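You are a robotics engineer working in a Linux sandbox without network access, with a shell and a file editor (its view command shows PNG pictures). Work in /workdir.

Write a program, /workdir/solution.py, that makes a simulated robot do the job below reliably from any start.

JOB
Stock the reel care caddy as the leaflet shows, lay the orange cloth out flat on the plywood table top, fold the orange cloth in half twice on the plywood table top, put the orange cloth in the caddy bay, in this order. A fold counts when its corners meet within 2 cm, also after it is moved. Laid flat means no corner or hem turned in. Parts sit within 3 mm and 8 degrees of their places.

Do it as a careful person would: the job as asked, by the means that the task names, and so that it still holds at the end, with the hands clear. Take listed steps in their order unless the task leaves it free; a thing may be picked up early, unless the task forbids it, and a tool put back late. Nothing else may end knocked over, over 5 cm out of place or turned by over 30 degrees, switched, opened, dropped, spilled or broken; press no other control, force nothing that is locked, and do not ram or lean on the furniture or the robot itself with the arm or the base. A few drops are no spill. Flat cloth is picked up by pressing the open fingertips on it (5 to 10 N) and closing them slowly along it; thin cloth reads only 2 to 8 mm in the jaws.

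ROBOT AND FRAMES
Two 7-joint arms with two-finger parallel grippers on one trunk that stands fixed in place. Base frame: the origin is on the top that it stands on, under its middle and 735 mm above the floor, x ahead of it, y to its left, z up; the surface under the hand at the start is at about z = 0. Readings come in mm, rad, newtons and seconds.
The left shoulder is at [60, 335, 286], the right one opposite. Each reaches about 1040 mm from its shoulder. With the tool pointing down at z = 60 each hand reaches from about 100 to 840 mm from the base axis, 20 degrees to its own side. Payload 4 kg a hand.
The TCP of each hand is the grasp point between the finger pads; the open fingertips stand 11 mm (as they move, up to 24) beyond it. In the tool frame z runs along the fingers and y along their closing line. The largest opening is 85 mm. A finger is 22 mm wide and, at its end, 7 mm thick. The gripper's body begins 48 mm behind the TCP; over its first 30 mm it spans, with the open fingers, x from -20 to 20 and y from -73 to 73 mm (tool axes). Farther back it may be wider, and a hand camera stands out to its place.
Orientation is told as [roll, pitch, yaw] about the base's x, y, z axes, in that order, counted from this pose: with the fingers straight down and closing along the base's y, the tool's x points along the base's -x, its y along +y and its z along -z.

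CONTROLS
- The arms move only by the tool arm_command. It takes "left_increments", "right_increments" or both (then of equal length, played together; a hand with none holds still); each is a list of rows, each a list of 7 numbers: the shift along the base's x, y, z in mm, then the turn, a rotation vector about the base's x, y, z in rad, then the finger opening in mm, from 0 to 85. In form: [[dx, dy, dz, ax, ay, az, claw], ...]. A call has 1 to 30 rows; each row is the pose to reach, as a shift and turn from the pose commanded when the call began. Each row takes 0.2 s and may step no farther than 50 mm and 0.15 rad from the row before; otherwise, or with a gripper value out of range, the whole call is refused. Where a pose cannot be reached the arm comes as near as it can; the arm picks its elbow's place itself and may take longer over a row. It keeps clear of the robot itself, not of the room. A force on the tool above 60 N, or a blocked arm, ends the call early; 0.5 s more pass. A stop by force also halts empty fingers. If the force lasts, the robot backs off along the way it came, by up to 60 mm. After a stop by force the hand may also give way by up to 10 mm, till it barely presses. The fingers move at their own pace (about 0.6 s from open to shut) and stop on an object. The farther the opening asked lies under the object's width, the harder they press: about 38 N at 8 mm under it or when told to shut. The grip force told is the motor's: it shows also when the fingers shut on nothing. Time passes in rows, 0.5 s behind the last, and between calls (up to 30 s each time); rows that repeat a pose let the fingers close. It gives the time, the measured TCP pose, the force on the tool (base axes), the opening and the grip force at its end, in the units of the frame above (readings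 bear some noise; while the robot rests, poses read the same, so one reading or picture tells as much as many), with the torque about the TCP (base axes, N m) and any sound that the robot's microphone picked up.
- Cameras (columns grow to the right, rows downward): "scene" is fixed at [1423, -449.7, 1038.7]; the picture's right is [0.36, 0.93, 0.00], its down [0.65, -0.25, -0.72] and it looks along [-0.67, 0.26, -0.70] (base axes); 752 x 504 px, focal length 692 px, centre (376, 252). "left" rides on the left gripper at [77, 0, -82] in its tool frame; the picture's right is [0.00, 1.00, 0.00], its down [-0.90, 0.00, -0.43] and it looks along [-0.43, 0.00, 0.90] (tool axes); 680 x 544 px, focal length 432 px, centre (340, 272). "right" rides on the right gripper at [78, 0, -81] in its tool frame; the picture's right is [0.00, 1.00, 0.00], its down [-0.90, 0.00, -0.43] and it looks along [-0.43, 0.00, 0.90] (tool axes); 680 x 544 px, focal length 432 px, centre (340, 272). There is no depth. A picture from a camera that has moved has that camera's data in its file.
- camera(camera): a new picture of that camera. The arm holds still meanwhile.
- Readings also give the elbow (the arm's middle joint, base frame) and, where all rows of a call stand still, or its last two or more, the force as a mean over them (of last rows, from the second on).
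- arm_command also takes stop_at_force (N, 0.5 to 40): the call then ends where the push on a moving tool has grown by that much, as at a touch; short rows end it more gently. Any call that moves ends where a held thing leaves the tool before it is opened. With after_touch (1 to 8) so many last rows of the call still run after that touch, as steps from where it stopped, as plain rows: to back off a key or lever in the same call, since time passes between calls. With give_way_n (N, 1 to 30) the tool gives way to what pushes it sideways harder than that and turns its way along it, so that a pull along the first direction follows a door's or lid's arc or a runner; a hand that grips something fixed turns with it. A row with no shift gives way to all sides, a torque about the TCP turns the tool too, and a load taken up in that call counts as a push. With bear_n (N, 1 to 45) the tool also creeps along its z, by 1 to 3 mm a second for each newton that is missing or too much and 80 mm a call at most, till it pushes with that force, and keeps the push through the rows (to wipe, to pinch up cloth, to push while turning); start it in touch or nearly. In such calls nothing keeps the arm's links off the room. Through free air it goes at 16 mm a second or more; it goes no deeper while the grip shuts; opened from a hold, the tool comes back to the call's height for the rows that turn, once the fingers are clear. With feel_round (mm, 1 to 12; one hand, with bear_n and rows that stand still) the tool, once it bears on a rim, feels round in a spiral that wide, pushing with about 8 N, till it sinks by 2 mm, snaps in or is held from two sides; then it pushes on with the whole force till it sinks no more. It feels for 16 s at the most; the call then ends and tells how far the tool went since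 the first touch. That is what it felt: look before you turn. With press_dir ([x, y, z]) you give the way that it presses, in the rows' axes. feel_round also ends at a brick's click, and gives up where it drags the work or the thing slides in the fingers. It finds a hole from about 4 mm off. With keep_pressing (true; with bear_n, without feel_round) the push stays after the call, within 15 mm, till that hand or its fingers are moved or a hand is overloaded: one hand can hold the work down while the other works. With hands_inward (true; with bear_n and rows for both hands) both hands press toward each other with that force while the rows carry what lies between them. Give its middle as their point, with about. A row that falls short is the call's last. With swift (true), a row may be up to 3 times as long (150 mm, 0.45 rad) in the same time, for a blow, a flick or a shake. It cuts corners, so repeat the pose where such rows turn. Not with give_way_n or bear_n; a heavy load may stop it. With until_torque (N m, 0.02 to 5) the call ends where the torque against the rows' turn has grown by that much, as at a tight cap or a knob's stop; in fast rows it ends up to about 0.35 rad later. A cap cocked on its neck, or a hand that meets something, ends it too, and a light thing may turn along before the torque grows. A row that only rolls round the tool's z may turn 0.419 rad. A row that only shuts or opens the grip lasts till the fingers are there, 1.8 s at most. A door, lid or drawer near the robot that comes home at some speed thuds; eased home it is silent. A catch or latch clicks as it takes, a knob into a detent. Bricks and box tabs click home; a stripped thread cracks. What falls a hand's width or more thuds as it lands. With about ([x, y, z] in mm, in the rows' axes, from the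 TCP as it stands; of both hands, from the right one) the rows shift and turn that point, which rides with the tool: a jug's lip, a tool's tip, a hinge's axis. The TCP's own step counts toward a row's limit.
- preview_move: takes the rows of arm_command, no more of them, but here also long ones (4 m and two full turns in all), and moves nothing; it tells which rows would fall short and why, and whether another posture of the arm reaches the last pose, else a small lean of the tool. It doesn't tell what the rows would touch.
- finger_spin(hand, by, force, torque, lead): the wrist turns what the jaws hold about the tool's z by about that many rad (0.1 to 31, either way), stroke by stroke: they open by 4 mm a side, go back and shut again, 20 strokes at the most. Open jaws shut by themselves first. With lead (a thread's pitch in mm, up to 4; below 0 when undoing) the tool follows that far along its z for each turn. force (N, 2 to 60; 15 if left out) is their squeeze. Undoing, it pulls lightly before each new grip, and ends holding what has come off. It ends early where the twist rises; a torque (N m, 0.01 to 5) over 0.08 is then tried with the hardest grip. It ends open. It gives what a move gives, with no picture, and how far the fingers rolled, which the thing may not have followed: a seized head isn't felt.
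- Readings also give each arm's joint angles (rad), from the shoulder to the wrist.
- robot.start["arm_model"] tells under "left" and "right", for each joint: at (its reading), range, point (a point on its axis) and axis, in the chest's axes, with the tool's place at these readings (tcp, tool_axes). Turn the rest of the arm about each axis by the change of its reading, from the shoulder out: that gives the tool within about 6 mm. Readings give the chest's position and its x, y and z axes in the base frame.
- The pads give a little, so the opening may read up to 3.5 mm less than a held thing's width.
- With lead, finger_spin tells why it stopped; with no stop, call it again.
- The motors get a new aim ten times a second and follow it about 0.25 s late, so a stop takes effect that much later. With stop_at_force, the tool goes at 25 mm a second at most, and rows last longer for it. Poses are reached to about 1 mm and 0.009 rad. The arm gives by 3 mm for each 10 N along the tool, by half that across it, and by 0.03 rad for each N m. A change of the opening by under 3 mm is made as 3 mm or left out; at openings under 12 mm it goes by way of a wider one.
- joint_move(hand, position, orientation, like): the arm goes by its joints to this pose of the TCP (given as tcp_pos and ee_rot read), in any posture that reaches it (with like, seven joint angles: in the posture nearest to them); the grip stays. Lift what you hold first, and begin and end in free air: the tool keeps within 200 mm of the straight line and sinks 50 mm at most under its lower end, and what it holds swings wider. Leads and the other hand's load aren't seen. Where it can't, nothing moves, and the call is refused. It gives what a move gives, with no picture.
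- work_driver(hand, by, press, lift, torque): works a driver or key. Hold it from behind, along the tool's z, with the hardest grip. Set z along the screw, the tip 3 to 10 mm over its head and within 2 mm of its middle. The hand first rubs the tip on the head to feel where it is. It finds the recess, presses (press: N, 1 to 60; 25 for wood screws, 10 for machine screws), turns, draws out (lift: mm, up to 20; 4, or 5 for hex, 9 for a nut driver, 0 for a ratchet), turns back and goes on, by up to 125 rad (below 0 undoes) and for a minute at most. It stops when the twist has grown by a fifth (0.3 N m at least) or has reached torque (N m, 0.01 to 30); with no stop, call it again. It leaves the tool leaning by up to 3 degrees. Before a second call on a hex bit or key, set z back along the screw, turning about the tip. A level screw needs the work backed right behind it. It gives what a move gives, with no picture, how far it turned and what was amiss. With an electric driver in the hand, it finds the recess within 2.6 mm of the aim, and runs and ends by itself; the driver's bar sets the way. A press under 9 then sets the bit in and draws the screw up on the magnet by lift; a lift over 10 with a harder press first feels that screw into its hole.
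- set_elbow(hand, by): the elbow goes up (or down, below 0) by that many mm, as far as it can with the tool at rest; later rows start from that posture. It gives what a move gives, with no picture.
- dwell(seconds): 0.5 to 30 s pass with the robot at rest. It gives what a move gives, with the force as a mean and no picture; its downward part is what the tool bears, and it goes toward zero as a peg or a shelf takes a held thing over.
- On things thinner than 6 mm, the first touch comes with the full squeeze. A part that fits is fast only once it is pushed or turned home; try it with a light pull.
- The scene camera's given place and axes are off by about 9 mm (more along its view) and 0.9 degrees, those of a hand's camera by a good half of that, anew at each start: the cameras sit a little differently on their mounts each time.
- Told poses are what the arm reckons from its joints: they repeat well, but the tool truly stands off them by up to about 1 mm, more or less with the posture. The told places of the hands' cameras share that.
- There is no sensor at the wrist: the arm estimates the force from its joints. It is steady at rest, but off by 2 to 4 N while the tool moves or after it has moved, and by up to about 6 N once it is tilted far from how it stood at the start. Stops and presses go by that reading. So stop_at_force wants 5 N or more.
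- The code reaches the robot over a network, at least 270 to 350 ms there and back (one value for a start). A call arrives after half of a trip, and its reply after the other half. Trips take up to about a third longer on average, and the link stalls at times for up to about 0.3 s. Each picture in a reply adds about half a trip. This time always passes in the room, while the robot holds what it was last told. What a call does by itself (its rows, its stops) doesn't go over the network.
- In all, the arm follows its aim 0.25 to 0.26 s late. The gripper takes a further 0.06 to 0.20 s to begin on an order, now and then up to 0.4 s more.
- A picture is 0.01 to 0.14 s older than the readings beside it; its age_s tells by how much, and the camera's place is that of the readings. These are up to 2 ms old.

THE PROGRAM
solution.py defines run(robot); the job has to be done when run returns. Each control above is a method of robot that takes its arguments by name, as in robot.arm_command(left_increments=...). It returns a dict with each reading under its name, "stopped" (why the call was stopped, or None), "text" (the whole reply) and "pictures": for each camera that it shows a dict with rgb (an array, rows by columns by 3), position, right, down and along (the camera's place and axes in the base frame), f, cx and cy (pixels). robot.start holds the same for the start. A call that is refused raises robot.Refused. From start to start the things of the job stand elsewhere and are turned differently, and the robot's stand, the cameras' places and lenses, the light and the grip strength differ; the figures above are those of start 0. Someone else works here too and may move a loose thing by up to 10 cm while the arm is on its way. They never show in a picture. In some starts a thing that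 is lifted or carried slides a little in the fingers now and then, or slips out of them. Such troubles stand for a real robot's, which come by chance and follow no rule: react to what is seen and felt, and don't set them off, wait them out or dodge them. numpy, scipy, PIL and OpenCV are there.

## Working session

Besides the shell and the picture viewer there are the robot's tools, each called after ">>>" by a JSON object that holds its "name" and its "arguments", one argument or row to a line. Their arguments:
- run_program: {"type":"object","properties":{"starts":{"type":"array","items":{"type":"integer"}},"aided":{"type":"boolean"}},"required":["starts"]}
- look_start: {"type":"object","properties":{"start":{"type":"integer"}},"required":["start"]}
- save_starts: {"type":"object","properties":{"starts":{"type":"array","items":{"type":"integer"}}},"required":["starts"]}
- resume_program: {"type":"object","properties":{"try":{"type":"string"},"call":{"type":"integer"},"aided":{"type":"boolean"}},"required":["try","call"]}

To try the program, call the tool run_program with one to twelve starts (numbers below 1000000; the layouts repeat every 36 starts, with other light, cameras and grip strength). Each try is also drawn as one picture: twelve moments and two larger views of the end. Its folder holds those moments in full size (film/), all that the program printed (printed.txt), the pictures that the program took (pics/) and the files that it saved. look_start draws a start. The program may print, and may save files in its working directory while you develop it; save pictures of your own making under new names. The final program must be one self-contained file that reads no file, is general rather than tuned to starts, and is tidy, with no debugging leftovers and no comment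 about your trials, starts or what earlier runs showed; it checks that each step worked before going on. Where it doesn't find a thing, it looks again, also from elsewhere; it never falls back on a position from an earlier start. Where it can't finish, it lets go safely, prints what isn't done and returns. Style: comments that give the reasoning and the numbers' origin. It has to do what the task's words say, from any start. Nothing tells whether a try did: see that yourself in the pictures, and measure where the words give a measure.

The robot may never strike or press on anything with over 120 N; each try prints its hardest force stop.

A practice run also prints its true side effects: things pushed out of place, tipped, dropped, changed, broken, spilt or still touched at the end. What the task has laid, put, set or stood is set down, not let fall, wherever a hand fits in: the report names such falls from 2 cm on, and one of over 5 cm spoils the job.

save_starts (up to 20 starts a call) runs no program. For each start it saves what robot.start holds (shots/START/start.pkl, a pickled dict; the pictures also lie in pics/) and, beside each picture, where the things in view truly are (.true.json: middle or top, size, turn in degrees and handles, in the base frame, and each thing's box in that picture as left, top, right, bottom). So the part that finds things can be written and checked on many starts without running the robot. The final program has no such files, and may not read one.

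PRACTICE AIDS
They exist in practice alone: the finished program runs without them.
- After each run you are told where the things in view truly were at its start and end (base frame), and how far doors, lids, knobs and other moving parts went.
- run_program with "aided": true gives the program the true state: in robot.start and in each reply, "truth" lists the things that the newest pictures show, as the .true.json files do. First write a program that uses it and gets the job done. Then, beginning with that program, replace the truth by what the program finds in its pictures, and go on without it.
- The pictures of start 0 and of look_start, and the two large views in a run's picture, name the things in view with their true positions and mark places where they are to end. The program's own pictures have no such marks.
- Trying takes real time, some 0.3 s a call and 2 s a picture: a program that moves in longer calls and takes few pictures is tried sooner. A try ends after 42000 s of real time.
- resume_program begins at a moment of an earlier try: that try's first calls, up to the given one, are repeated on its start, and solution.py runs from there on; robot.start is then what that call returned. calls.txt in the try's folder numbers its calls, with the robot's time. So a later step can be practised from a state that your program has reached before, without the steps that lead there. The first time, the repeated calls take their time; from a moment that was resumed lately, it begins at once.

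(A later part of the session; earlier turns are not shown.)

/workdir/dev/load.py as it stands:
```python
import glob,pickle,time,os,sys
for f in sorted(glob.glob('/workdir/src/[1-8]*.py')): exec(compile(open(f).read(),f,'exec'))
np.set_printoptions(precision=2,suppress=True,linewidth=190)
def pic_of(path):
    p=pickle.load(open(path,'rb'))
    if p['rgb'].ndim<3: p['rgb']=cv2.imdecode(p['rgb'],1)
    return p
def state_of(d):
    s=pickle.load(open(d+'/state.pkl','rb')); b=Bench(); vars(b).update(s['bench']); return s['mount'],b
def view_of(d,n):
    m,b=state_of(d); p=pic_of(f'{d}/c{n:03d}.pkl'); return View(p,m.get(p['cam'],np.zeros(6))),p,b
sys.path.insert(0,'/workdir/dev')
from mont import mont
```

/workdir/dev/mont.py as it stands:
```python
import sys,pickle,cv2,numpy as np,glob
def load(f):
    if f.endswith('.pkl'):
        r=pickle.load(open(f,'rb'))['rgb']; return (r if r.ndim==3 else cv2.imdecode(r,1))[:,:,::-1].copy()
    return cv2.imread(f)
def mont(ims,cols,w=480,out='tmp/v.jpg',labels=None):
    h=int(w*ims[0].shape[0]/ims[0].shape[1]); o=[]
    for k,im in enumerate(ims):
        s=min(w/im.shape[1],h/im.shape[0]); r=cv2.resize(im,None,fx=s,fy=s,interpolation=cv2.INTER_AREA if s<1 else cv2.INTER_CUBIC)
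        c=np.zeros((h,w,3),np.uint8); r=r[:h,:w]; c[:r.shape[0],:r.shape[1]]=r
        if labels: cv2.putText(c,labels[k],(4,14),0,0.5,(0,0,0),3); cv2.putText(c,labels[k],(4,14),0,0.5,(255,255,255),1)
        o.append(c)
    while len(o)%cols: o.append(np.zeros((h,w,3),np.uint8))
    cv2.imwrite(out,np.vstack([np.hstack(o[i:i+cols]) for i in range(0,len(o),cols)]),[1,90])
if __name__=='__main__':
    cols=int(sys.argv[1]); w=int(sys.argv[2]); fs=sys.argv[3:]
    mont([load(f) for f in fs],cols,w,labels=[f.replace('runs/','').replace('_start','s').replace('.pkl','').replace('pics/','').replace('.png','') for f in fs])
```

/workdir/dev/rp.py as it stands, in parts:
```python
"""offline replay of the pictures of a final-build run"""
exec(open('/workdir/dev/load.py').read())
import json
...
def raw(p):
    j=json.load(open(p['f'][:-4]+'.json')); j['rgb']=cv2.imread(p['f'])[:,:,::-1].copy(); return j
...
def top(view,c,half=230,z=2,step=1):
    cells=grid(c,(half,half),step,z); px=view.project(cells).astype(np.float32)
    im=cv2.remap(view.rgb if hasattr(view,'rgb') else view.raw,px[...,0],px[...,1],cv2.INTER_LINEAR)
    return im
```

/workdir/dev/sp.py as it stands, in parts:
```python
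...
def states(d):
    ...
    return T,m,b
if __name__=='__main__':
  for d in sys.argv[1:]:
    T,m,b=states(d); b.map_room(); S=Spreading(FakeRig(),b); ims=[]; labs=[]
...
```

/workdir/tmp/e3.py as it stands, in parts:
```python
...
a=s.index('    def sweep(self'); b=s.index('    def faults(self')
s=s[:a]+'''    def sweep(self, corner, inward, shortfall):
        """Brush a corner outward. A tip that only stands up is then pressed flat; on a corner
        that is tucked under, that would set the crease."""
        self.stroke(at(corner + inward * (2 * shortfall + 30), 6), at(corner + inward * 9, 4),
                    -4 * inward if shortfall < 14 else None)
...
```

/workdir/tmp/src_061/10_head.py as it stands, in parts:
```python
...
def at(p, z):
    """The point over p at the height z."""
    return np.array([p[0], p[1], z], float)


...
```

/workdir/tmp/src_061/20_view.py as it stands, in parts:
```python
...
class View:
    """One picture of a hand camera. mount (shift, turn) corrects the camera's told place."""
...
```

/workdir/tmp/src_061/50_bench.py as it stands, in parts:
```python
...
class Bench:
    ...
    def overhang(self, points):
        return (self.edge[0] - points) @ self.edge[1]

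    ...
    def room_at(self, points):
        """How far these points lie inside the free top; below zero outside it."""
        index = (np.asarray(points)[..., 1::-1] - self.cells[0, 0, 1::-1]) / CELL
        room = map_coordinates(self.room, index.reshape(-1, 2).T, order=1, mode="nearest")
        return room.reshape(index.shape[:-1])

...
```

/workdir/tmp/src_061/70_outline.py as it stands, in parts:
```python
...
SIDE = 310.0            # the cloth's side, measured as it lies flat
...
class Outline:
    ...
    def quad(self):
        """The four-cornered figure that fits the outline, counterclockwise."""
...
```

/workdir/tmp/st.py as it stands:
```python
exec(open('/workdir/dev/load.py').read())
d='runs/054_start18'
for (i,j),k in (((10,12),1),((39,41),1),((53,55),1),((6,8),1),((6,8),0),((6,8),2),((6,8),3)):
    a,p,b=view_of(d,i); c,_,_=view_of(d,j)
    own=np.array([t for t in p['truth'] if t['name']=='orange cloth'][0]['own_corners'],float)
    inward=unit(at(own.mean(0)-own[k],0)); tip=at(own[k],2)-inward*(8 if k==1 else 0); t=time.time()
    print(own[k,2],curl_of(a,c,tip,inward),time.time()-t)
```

```bash
cd /workdir; python3 - <<'E'
import json,glob,numpy as np
np.set_printoptions(precision=0,suppress=True,linewidth=200)
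for run in ('051','052','053','058','059','060'):
  for d in sorted(glob.glob('runs/%s_start*'%run)):
    out=[]; cur=None
    try: L=open(d+'/log.txt').read().splitlines()
    except: continue
    for l in L:
        if 'EV {' not in l: continue
        e=json.loads(l[l.index('{'):])
        if e['kind']=='curls': cur=e
        if e['kind'] in('folded',) and e.get('own'):
            own=np.array(e['own']); D=np.linalg.norm(own[:,None]-own,axis=2)
            if e['L']>200:
                prs=[(i,j) for i in range(4) for j in range(i) if D[i,j]<150]
                out.append('  t%d curls %s true %s | strip ok %s gaps %s z %s'%(e['t'],cur and np.array(cur['seen']),cur and np.array(cur['true']),e['ok'],[round(D[p]) for p in prs],[own[list(p),2].round().tolist() for p in prs]))
            else: out[-1:]=[(out[-1] if out else '')+' | sq ok %s %.0f'%(e['ok'],D.max())]
    if out: print(d); print('\n'.join(out))
E
```

```text
runs/051_start0
  t683 curls None true None | strip ok True gaps [3, 19] z [[1.0, 4.0], [3.0, 1.0]] | sq ok True 12
runs/051_start10
  t570 curls None true None | strip ok True gaps [4, 3] z [[1.0, 2.0], [9.0, 8.0]] | sq ok True 4 | sq ok True 10
runs/051_start13
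  t884 curls None true None | strip ok True gaps [8, 6] z [[9.0, 2.0], [1.0, 7.0]] | sq ok True 12 | sq ok True 13
runs/051_start15
  t610 curls None true None | strip ok True gaps [37, 9] z [[1.0, 3.0], [2.0, 1.0]] | sq ok True 38
  t1133 curls None true None | strip ok True gaps [6, 3] z [[5.0, 1.0], [3.0, 1.0]] | sq ok True 18 | sq ok False 24
runs/051_start17
  t478 curls None true None | strip ok True gaps [25, 6] z [[15.0, 1.0], [4.0, 6.0]] | sq ok True 20 | sq ok True 28
runs/051_start2
  t567 curls None true None | strip ok True gaps [16, 4] z [[16.0, 1.0], [1.0, 4.0]] | sq ok True 16 | sq ok True 19
runs/051_start24
  t963 curls None true None | strip ok True gaps [25, 11] z [[1.0, 19.0], [3.0, 4.0]] | sq ok True 24 | sq ok True 32
runs/051_start28
  t923 curls None true None | strip ok False gaps [26, 12] z [[1.0, 1.0], [1.0, 4.0]]
runs/051_start3
  t849 curls None true None | strip ok True gaps [4, 20] z [[2.0, 4.0], [16.0, 1.0]] | sq ok True 11 | sq ok True 16
runs/051_start31
  t790 curls None true None | strip ok True gaps [20, 7] z [[1.0, 18.0], [1.0, 4.0]] | sq ok True 18 | sq ok True 17
runs/051_start9
  t975 curls None true None | strip ok True gaps [24, 6] z [[23.0, 1.0], [10.0, 14.0]] | sq ok True 22 | sq ok True 21
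runs/052_start0
  t908 curls None true None | strip ok False gaps [20, 19] z [[1.0, 3.0], [14.0, 8.0]]
runs/052_start13
  t867 curls None true None | strip ok False gaps [24, 47] z [[6.0, 4.0], [11.0, 1.0]]
runs/052_start15
  t759 curls None true None | strip ok True gaps [9, 5] z [[8.0, 1.0], [4.0, 1.0]] | sq ok True 12 | sq ok False 22
runs/052_start19
  t1159 curls None true None | strip ok True gaps [65, 7] z [[4.0, 3.0], [7.0, 6.0]] | sq ok True 65 | sq ok False 80
runs/052_start22
  t729 curls None true None | strip ok False gaps [38, 29] z [[8.0, 1.0], [3.0, 4.0]]
runs/052_start28
  t575 curls None true None | strip ok False gaps [37, 35] z [[3.0, 1.0], [17.0, 1.0]]
  t1276 curls None true None | strip ok True gaps [8, 19] z [[3.0, 1.0], [14.0, 1.0]] | sq ok True 17 | sq ok True 19
runs/052_start9
  t1073 curls None true None | strip ok True gaps [18, 13] z [[1.0, 10.0], [12.0, 1.0]] | sq ok True 24 | sq ok False 186
runs/053_start1
  t573 curls None true None | strip ok True gaps [32, 29] z [[1.0, 1.0], [1.0, 1.0]] | sq ok True 29 | sq ok True 94
runs/053_start12
  t724 curls None true None | strip ok True gaps [15, 9] z [[16.0, 3.0], [1.0, 7.0]] | sq ok True 38 | sq ok False 54
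runs/053_start14
  t499 curls None true None | strip ok True gaps [8, 7] z [[1.0, 4.0], [5.0, 5.0]] | sq ok True 14 | sq ok True 13
runs/053_start16
  t530 curls None true None | strip ok True gaps [11, 6] z [[4.0, 1.0], [2.0, 1.0]] | sq ok True 19 | sq ok False 15
runs/053_start18
  t514 curls None true None | strip ok True gaps [6, 7] z [[2.0, 1.0], [2.0, 1.0]] | sq ok True 29 | sq ok True 31
runs/053_start20
  t740 curls None true None | strip ok True gaps [13, 5] z [[1.0, 6.0], [6.0, 1.0]] | sq ok True 13 | sq ok True 15
runs/053_start21
  t615 curls None true None | strip ok True gaps [9, 7] z [[3.0, 1.0], [1.0, 1.0]] | sq ok True 12 | sq ok True 12
runs/053_start33
  t674 curls None true None | strip ok True gaps [10, 5] z [[2.0, 2.0], [1.0, 2.0]] | sq ok True 18 | sq ok True 21
runs/053_start4
  t618 curls None true None | strip ok False gaps [14, 41] z [[1.0, 3.0], [30.0, 1.0]]
  t729 curls None true None | strip ok False gaps [64, 5] z [[1.0, 1.0], [2.0, 1.0]]
  t1046 curls None true None | strip ok False gaps [5, 26] z [[4.0, 1.0], [18.0, 1.0]]
runs/053_start7
  t826 curls None true None | strip ok False gaps [29, 7] z [[27.0, 1.0], [4.0, 10.0]]
  t1177 curls None true None | strip ok True gaps [18, 46] z [[1.0, 18.0], [3.0, 3.0]] | sq ok True 39 | sq ok True 49
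runs/053_start8
  t1057 curls None true None | strip ok True gaps [29, 15] z [[1.0, 21.0], [1.0, 8.0]] | sq ok True 14 | sq ok True 25
runs/058_start0
  t940 curls [-4.  2.  0. -0.] true [1. 4. 3. 1.] | strip ok True gaps [30, 20] z [[5.0, 1.0], [13.0, 1.0]] | sq ok True 40
runs/058_start10
  t573 curls [-4.  0.  0.  1.] true [1. 2. 2. 1.] | strip ok False gaps [21, 14] z [[1.0, 3.0], [3.0, 3.0]]
  t970 curls [ 1. -2.  0.  0.] true [3. 1. 9. 3.] | strip ok True gaps [30, 12] z [[1.0, 6.0], [5.0, 11.0]] | sq ok True 16
runs/058_start17
  t674 curls [-1.  0. -7. -2.] true [1. 1. 1. 1.] | strip ok True gaps [4, 20] z [[2.0, 1.0], [3.0, 1.0]]
runs/058_start2
  t1017 curls [6. 2. 0. 0.] true [11.  3.  2.  1.] | strip ok True gaps [42, 8] z [[6.0, 12.0], [1.0, 6.0]] | sq ok True 41
runs/058_start24
  t767 curls [-3. -0.  4.  8.] true [1. 3. 7. 1.] | strip ok True gaps [9, 7] z [[7.0, 8.0], [1.0, 6.0]] | sq ok False 13
runs/058_start3
  t650 curls [-2. -2.  2. -1.] true [1. 3. 7. 1.] | strip ok True gaps [9, 20] z [[1.0, 7.0], [1.0, 2.0]] | sq ok True 27
runs/058_start6
  t584 curls [ 2. -1.  0. -2.] true [10.  1.  1.  1.] | strip ok True gaps [13, 8] z [[6.0, 3.0], [3.0, 11.0]] | sq ok True 13 | sq ok False 12
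runs/058_start9
  t724 curls [-1.  7.  3.  2.] true [ 1. 10.  1.  6.] | strip ok False gaps [14, 18] z [[1.0, 1.0], [8.0, 1.0]]
runs/059_start18
  t613 curls None true None | strip ok True gaps [2, 6] z [[3.0, 1.0], [2.0, 1.0]]
runs/060_start12
  t863 curls [ 2.  0. 12. -1.] true [ 1.  1. 16.  1.] | strip ok True gaps [7, 21] z [[15.0, 13.0], [21.0, 4.0]] | sq ok True 15 | sq ok True 13
runs/060_start15
  t875 curls [-1.  4. -1.  1.] true [1. 6. 1. 1.] | strip ok True gaps [8, 11] z [[13.0, 18.0], [14.0, 4.0]] | sq ok True 13
runs/060_start2
  t715 curls [-3.  1. -2.  2.] true [1. 2. 1. 6.] | strip ok True gaps [7, 8] z [[1.0, 4.0], [11.0, 4.0]] | sq ok True 12 | sq ok True 13
runs/060_start20
  t887 curls [20.  0. -0.  4.] true [10.  1.  1.  7.] | strip ok True gaps [13, 3] z [[14.0, 1.0], [3.0, 3.0]]
runs/060_start22
  t701 curls [ 0. -2.  1. -1.] true [1. 2. 3. 1.] | strip ok True gaps [8, 3] z [[1.0, 3.0], [2.0, 1.0]] | sq ok True 10 | sq ok True 17
runs/060_start29
  t650 curls [ 4. 12.  6.  4.] true [2. 4. 8. 8.] | strip ok True gaps [13, 9] z [[1.0, 13.0], [7.0, 15.0]] | sq ok True 10 | sq ok True 10
runs/060_start3
  t562 curls [ 6. -4. -2. -2.] true [12.  1.  1.  2.] | strip ok True gaps [6, 9] z [[1.0, 6.0], [2.0, 1.0]]
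runs/060_start34
  t641 curls [16. -0. -1. -1.] true [20.  3.  1.  1.] | strip ok True gaps [19, 4] z [[1.0, 7.0], [2.0, 1.0]]
runs/060_start5
  t629 curls [10.  4.  1. -2.] true [15.  1.  1.  2.] | strip ok True gaps [26, 6] z [[1.0, 1.0], [2.0, 1.0]] | sq ok True 34 | sq ok True 29
runs/060_start8
  t528 curls [-0.  0.  0.  0.] true [3. 6. 1. 1.] | strip ok False gaps [26, 8] z [[8.0, 1.0], [1.0, 2.0]]
```

```bash
cd /workdir; cat > tmp/a.py <<'E'
exec(open('/workdir/dev/sp.py').read().split("if __name__")[0])
ims=[];labs=[]
for s in (68,70,72,79,74,69,73,75,76,77):
    d='runs/061_start%d'%s; T,m,b=states(d); calls=[l.split() for l in open(d+'/calls.txt')]
    for k,e in enumerate(T):
        if e['kind']=='look' and e['z']<450 and 0.2<e['ol'].area/SIDE**2<0.33 and b.overhang(e['ol'].border).max()>8 and (e['dt']>9 or not e['next']):
            nx=e['next']; seq=[(float(c[1]),c[3][:3]) for c in calls if e['n']<int(c[0])<=(nx['n'] if nx else 9999)]
            ts=[e['t']]+[x[0] for x in seq]
            print(s,'#%d'%e['n'],'dt',round(e['dt']),'next z',nx and round(nx.get('z',0)),' '.join('%s%.1f'%(x[1][0],b_-a_) for x,a_,b_ in zip(seq,ts,ts[1:])), 'jut',np.sort(b.overhang(e['ol'].quad()))[2:].round())
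            if nx and nx['kind']=='look' and nx['z']<450 and b.overhang(nx['ol'].border).max()>8: continue
            v=View(raw(e),m[e['cam']]); ims.append(top(v,e['c'],105,z=4,step=0.5)[::-1,:,::-1].copy()); labs.append('%d #%d'%(s,e['n']))
mont(ims,5,380,'tmp/a.jpg',labs)
E
python3 tmp/a.py
```

```text
Traceback (most recent call last):
  File "/workdir/tmp/a.py", line 1, in <module>
    exec(open('/workdir/dev/sp.py').read().split("if __name__")[0])
    ~~~~^^^^^^^^^^^^^^^^^^^^^^^^^^^^^^^^^^^^^^^^^^^^^^^^^^^^^^^^^^^
  File "<string>", line 3
    src=open('/workdir/dev/tl.py').read().split("
                                                ^
SyntaxError: unterminated string literal (detected at line 3)
```

View /workdir/tmp/a.jpg

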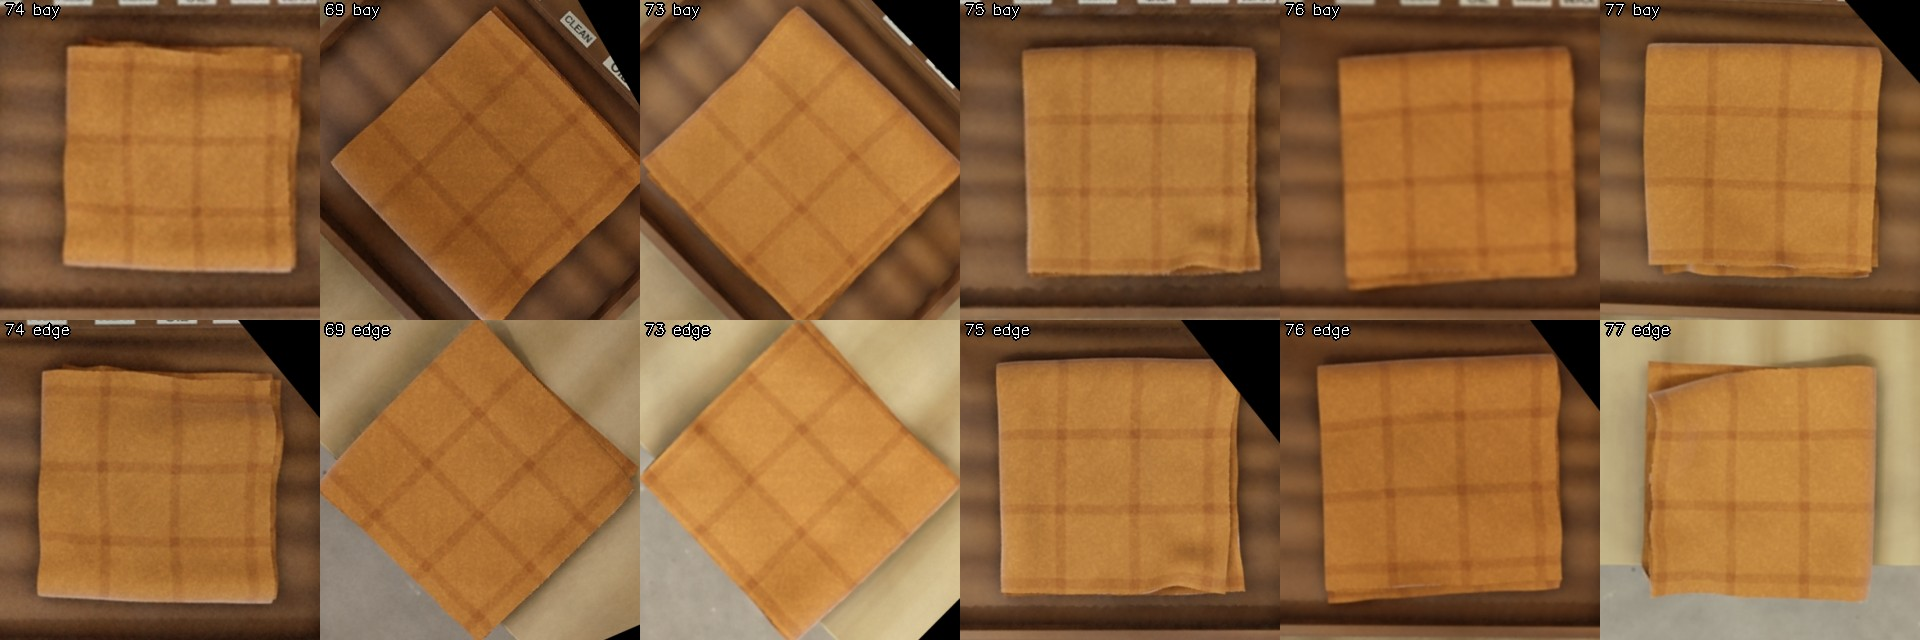

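```bash
cd /workdir; python3 - <<'E'
s=open('dev/sp.py').read(); i=s.index("\nif __name__=="); open('dev/st.py','w').write(s[:i]+'\n')
t=open('tmp/a.py').read().split('\n',1)[1]; open('tmp/a.py','w').write("exec(open('/workdir/dev/st.py').read())\n"+t)
E
python3 tmp/a.py
```

```text
68 #412 dt 17 next z 559 a3.2 a2.4 a2.5 a2.4 a3.4 a3.2 c0.3 jut [15. 24.]
70 #305 dt 17 next z 560 a3.0 a2.5 a2.4 a2.5 a3.4 a3.2 c0.3 jut [16. 21.]
70 #693 dt 0 next z None a3.7 a2.5 a2.6 a2.5 a4.2 a2.8 j2.5 j1.1 jut [15. 17.]
72 #303 dt 18 next z 559 a3.3 a2.5 a2.5 a2.5 a3.4 a3.2 c0.4 jut [16. 21.]
72 #527 dt 19 next z 559 a3.9 a2.8 a2.5 a2.5 a3.7 a3.4 c0.4 jut [16. 16.]
72 #689 dt 19 next z 559 a3.3 a2.5 a2.5 a2.7 a4.4 a3.1 c0.5 jut [20. 21.]
79 #693 dt 0 next z None a3.8 a2.4 a2.5 a2.2 a3.4 a2.5 j2.4 j1.1 jut [15. 19.]
74 #374 dt 50 next z 320 a3.7 a2.6 a2.4 a2.6 a3.7 a1.8 a2.6 a2.5 a2.4 a6.9 a3.6 d1.3 a6.0 a3.6 a4.0 c0.3 jut [14. 21.]
69 #395 dt 15 next z 359 a4.1 a1.6 a1.7 a2.4 a1.4 a3.7 c0.3 jut [14. 18.]
69 #402 dt 50 next z 319 a4.3 a2.6 a2.5 a2.6 a3.6 a1.9 a2.4 a2.4 a2.6 a6.9 a5.0 d1.3 a6.0 a3.6 a2.5 c0.3 jut [19. 23.]
73 #268 dt 50 next z 319 a3.3 a2.5 a2.5 a2.3 a3.6 a2.0 a2.4 a2.6 a2.6 a7.0 a5.5 d1.4 a6.1 a3.7 a2.4 c0.3 jut [16. 24.]
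75 #558 dt 50 next z 320 a3.3 a2.4 a2.5 a2.5 a3.5 a1.9 a2.6 a2.5 a2.7 a7.0 a3.7 d1.4 a6.0 a3.7 a3.9 c0.4 jut [18. 20.]
76 #367 dt 49 next z 320 a3.1 a2.5 a2.4 a2.6 a3.4 a1.9 a2.5 a2.4 a2.6 a7.0 a3.8 d1.3 a6.0 a3.7 a3.9 c0.3 jut [19. 19.]
77 #417 dt 60 next z 319 a3.1 a2.5 a2.5 a11.9 a3.4 a2.0 a2.6 a2.5 a2.3 a7.0 a4.5 d1.4 a6.1 a3.7 a3.8 c0.4 jut [17. 23.]
```

View /workdir/tmp/a.jpg

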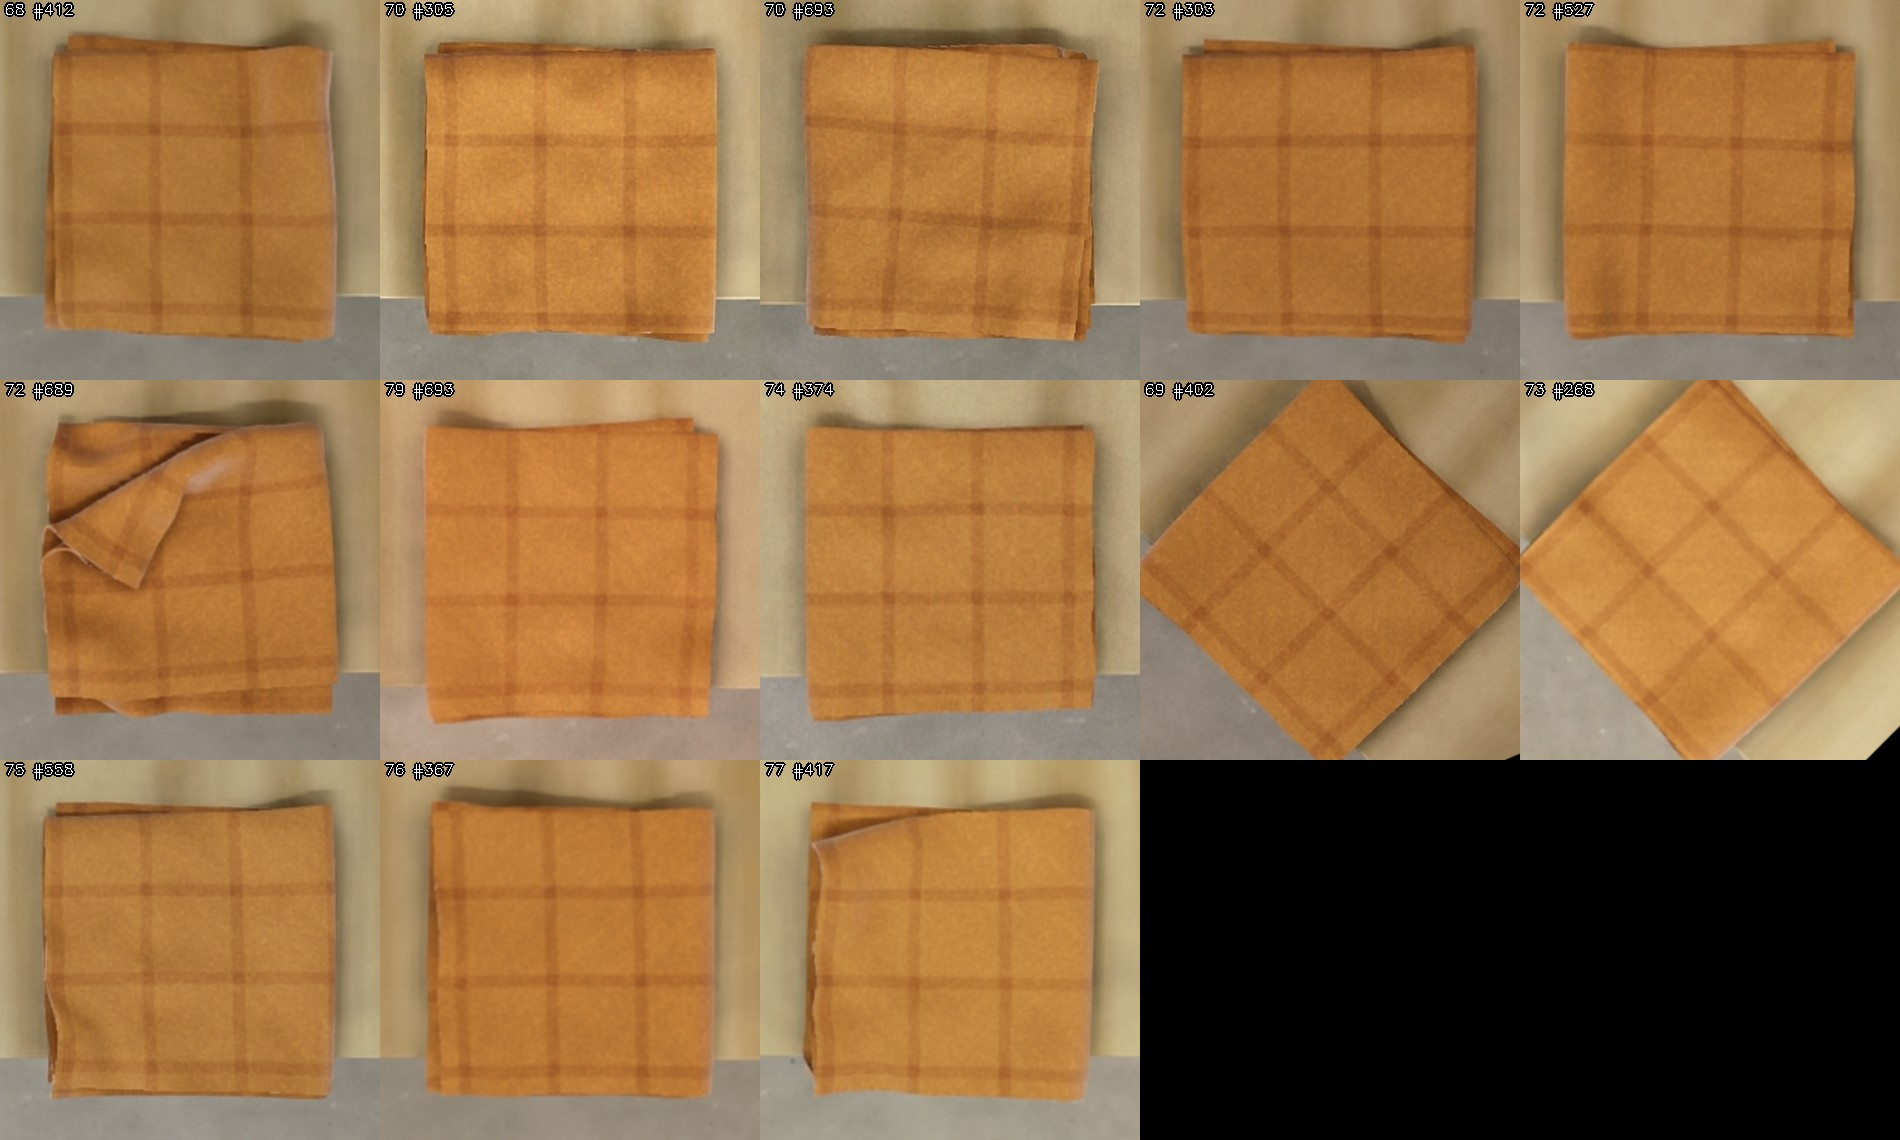

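```bash
cd /workdir; grep -h -A0 "NOTE edge" runs/060_start{12,2,22,29,5}/log.txt runs/058_start{0,10,2,3,6}/log.txt | cut -c1-90; cat > tmp/a.py <<'E'
exec(open('/workdir/dev/load.py').read())
import json
for d in ['060_start12','060_start2','060_start22','060_start29','060_start5','058_start0','058_start10','058_start2','058_start3','058_start6']:
    L=open('runs/'+d+'/log.txt').read().splitlines(); last=None
    for l in L:
        if 'EV {' not in l: continue
        e=json.loads(l[l.index('{'):])
        if e['kind']=='look': last=e
        if e['kind']=='gauge':
            tip=np.array(e['tip']); x=np.array(e['x']); inw=np.array(e['inward'])
            q=np.array([at(p,0) for p in last['quad']]); c=q[np.linalg.norm(q-tip,axis=1).argmin()]
            bef=np.array(e['before']); own0=np.array(last['own'])
            f=lambda p:[round((p-tip)@x),round((p-tip)@inw)]
            print(d,e['reads'],'gap',round(e['gap']),'quad corner',f(c),'own at look',[f(p)+[round(p[2])] for p in own0],'after',[f(p) for p in bef])
E
python3 tmp/a.py
```

```text
NOTE edge (array([14.9 , 14.57]), [(np.float64(0.404241840749198), array([ 664.6 , -430.06
--
NOTE edge (array([16.34, 23.79]), [(np.float64(0.0022370161489167965), array([ 394.39, -42
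--
NOTE edge (array([12.03, 16.63]), [(np.float64(0.4037944074558629), array([ 669.03, -431.3
--
NOTE edge (array([19.52, 20.35]), [(np.float64(0.0019285152961994536), array([ 403.63, -42
--
NOTE edge (array([13.1 , 14.94]), [(np.float64(0.40351314637427993), array([ 667.19, -431.
--
NOTE edge (array([19.68, 17.89]), [(np.float64(0.0021283137881513347), array([ 401.53, -42
--
NOTE edge (array([16.09, 18.39]), [(np.float64(0.7204503405221822), array([ 646.39, -429.7
--
NOTE edge (array([15.55, 22.25]), [(np.float64(0.0017599002168493267), array([ 409.64, -42
--
NOTE edge (array([13.45, 12.87]), [(np.float64(0.25894605186658637), array([ 660.52, -430.
--
NOTE edge (array([17.08, 22.4 ]), [(np.float64(0.0019446355930171), array([ 411.15, -428.0
--
NOTE edge (array([ 7.83, 18.05]), [(np.float64(0.4036585483828522), array([ 664.99, -431.7
--
NOTE edge (array([24.77, 19.43]), [(np.float64(0.0034957709247430994), array([ 348.58, -42
--
NOTE edge (array([15.65, 11.34]), [(np.float64(0.40366549068332747), array([ 694.7 , -430.
--
NOTE edge (array([18.86, 19.41]), [(np.float64(0.19431780257395917), array([ 497.34, -429.
--
NOTE edge (array([12.11, 16.9 ]), [(np.float64(0.40445664515555174), array([ 658.66, -430.
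--
NOTE edge (array([16.55, 22.94]), [(np.float64(0.0017236147513208643), array([ 403.27, -42
--
NOTE edge (array([15.58, 17.02]), [(np.float64(0.2849044359057641), array([ 668.83, -429.9
--
NOTE edge (array([20.42, 19.54]), [(np.float64(0.002119644768166119), array([ 392.55, -428
--
NOTE edge (array([13.96, 12.48]), [(np.float64(0.31494474010137047), array([ 664.67, -431.
--
NOTE edge (array([20.62, 16.65]), [(np.float64(0.0023473341407829313), array([ 406.05, -42
060_start12 [4.1] gap 16 quad corner [-7, -14] own at look [[-9, -12, -5], [6, -17, 5], [-7, -16, 5], [-5, -10, 4]] after [[-9, -13], [6, -18], [-7, -17], [-5, -11]]
060_start2 [4.0] gap 13 quad corner [-7, -17] own at look [[-6, -18, 2], [-3, -11, 8], [-5, -6, 1], [-4, -9, 2]] after [[-5, -20], [-2, -13], [-5, -7], [-4, -11]]
060_start22 [4.5] gap 6 quad corner [-7, -17] own at look [[-5, -17, -5], [-3, -11, 5], [-5, -11, -4], [-3, -13, -4]] after [[-5, -17], [-3, -12], [-5, -11], [-3, -14]]
060_start29 [3.4] gap 11 quad corner [-7, -13] own at look [[-7, -13, -1], [1, -15, -1], [3, -16, -1], [-5, -11, -2]] after [[-7, -13], [1, -15], [3, -17], [-5, -12]]
060_start5 [4.1] gap 32 quad corner [-7, -15] own at look [[-6, -16, 11], [13, 9, 1], [-5, -6, -5], [-4, -17, 9]] after [[-6, -18], [13, 8], [-6, -8], [-4, -19]]
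058_start0 [3.5, 3.1, 2.4] gap 34 quad corner [-7, -21] own at look [[4, -20, -9], [-9, 1, 3], [8, -28, 16], [0, -18, -9]] after [[4, -21], [-9, 1], [9, -28], [-1, -21]]
058_start10 [4.1, 4.4, 2.0] gap 30 quad corner [-11, -16] own at look [[-5, -9, -8], [7, -13, -3], [1, -8, -13], [6, -18, -1]] after [[-7, -16], [7, -15], [3, 5], [6, -22]]
058_start2 [3.1, 3.1, 2.7] gap 42 quad corner [-7, -14] own at look [[2, -21, 1], [-10, 19, 6], [1, -13, 1], [-5, -10, -11]] after [[3, -22], [-10, 18], [1, -14], [-4, -10]]
058_start3 [3.2, 3.2, 2.9] gap 28 quad corner [-7, -18] own at look [[0, -20, -7], [8, -19, 8], [-10, 0, 1], [-5, -12, -6]] after [[-1, -21], [8, -20], [-10, 0], [-5, -13]]
058_start6 [3.9, 4.5, 3.6] gap 11 quad corner [-7, -18] own at look [[-5, -8, 2], [-1, -19, 2], [-6, -12, 4], [-2, -8, 0]] after [[-5, -10], [0, -20], [-5, -13], [-1, -9]]
```

```bash
cd /workdir; cat > tmp/a.py <<'E'
exec(open('/workdir/dev/st.py').read())
ims=[];labs=[]
for s,n in ((70,693),(79,693),(74,374),(68,412),(70,305),(72,303),(72,527)):
    d='runs/061_start%d'%s; T,m,b=states(d)
    k=[i for i,e in enumerate(T) if e['n']==n][0]
    es=[e for e in T[:k+1] if e['kind']=='look' and e['z']<450 and b.room_at(e['c'])>-20]
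    sq=[e for e in es[-4:] if e['ol'].area/SIDE**2<0.33 and e['z']<340][-1]
    st=[e for e in es if e['n']<sq['n'] and e['ol'].area/SIDE**2>0.45][-1]
    for e,half in ((st,170),(sq,100),(T[k],100)):
        v=View(raw(e),m[e['cam']]); im=top(v,e['c'],half,z=3,step=half/230)[::-1,:,::-1].copy()
        g=cv2.GaussianBlur(im.astype(np.float32),(0,0),0.8); im=np.clip((g-cv2.GaussianBlur(g,(0,0),12))*2.2+g*0.8+20,0,255).astype(np.uint8)
        ims.append(im); labs.append('%d #%d'%(s,e['n']))
mont(ims[:9],3,460,'tmp/a.jpg',labs[:9]); mont(ims[9:],3,460,'tmp/b.jpg',labs[9:])
E
python3 tmp/a.py
```

```text
(no output)
```

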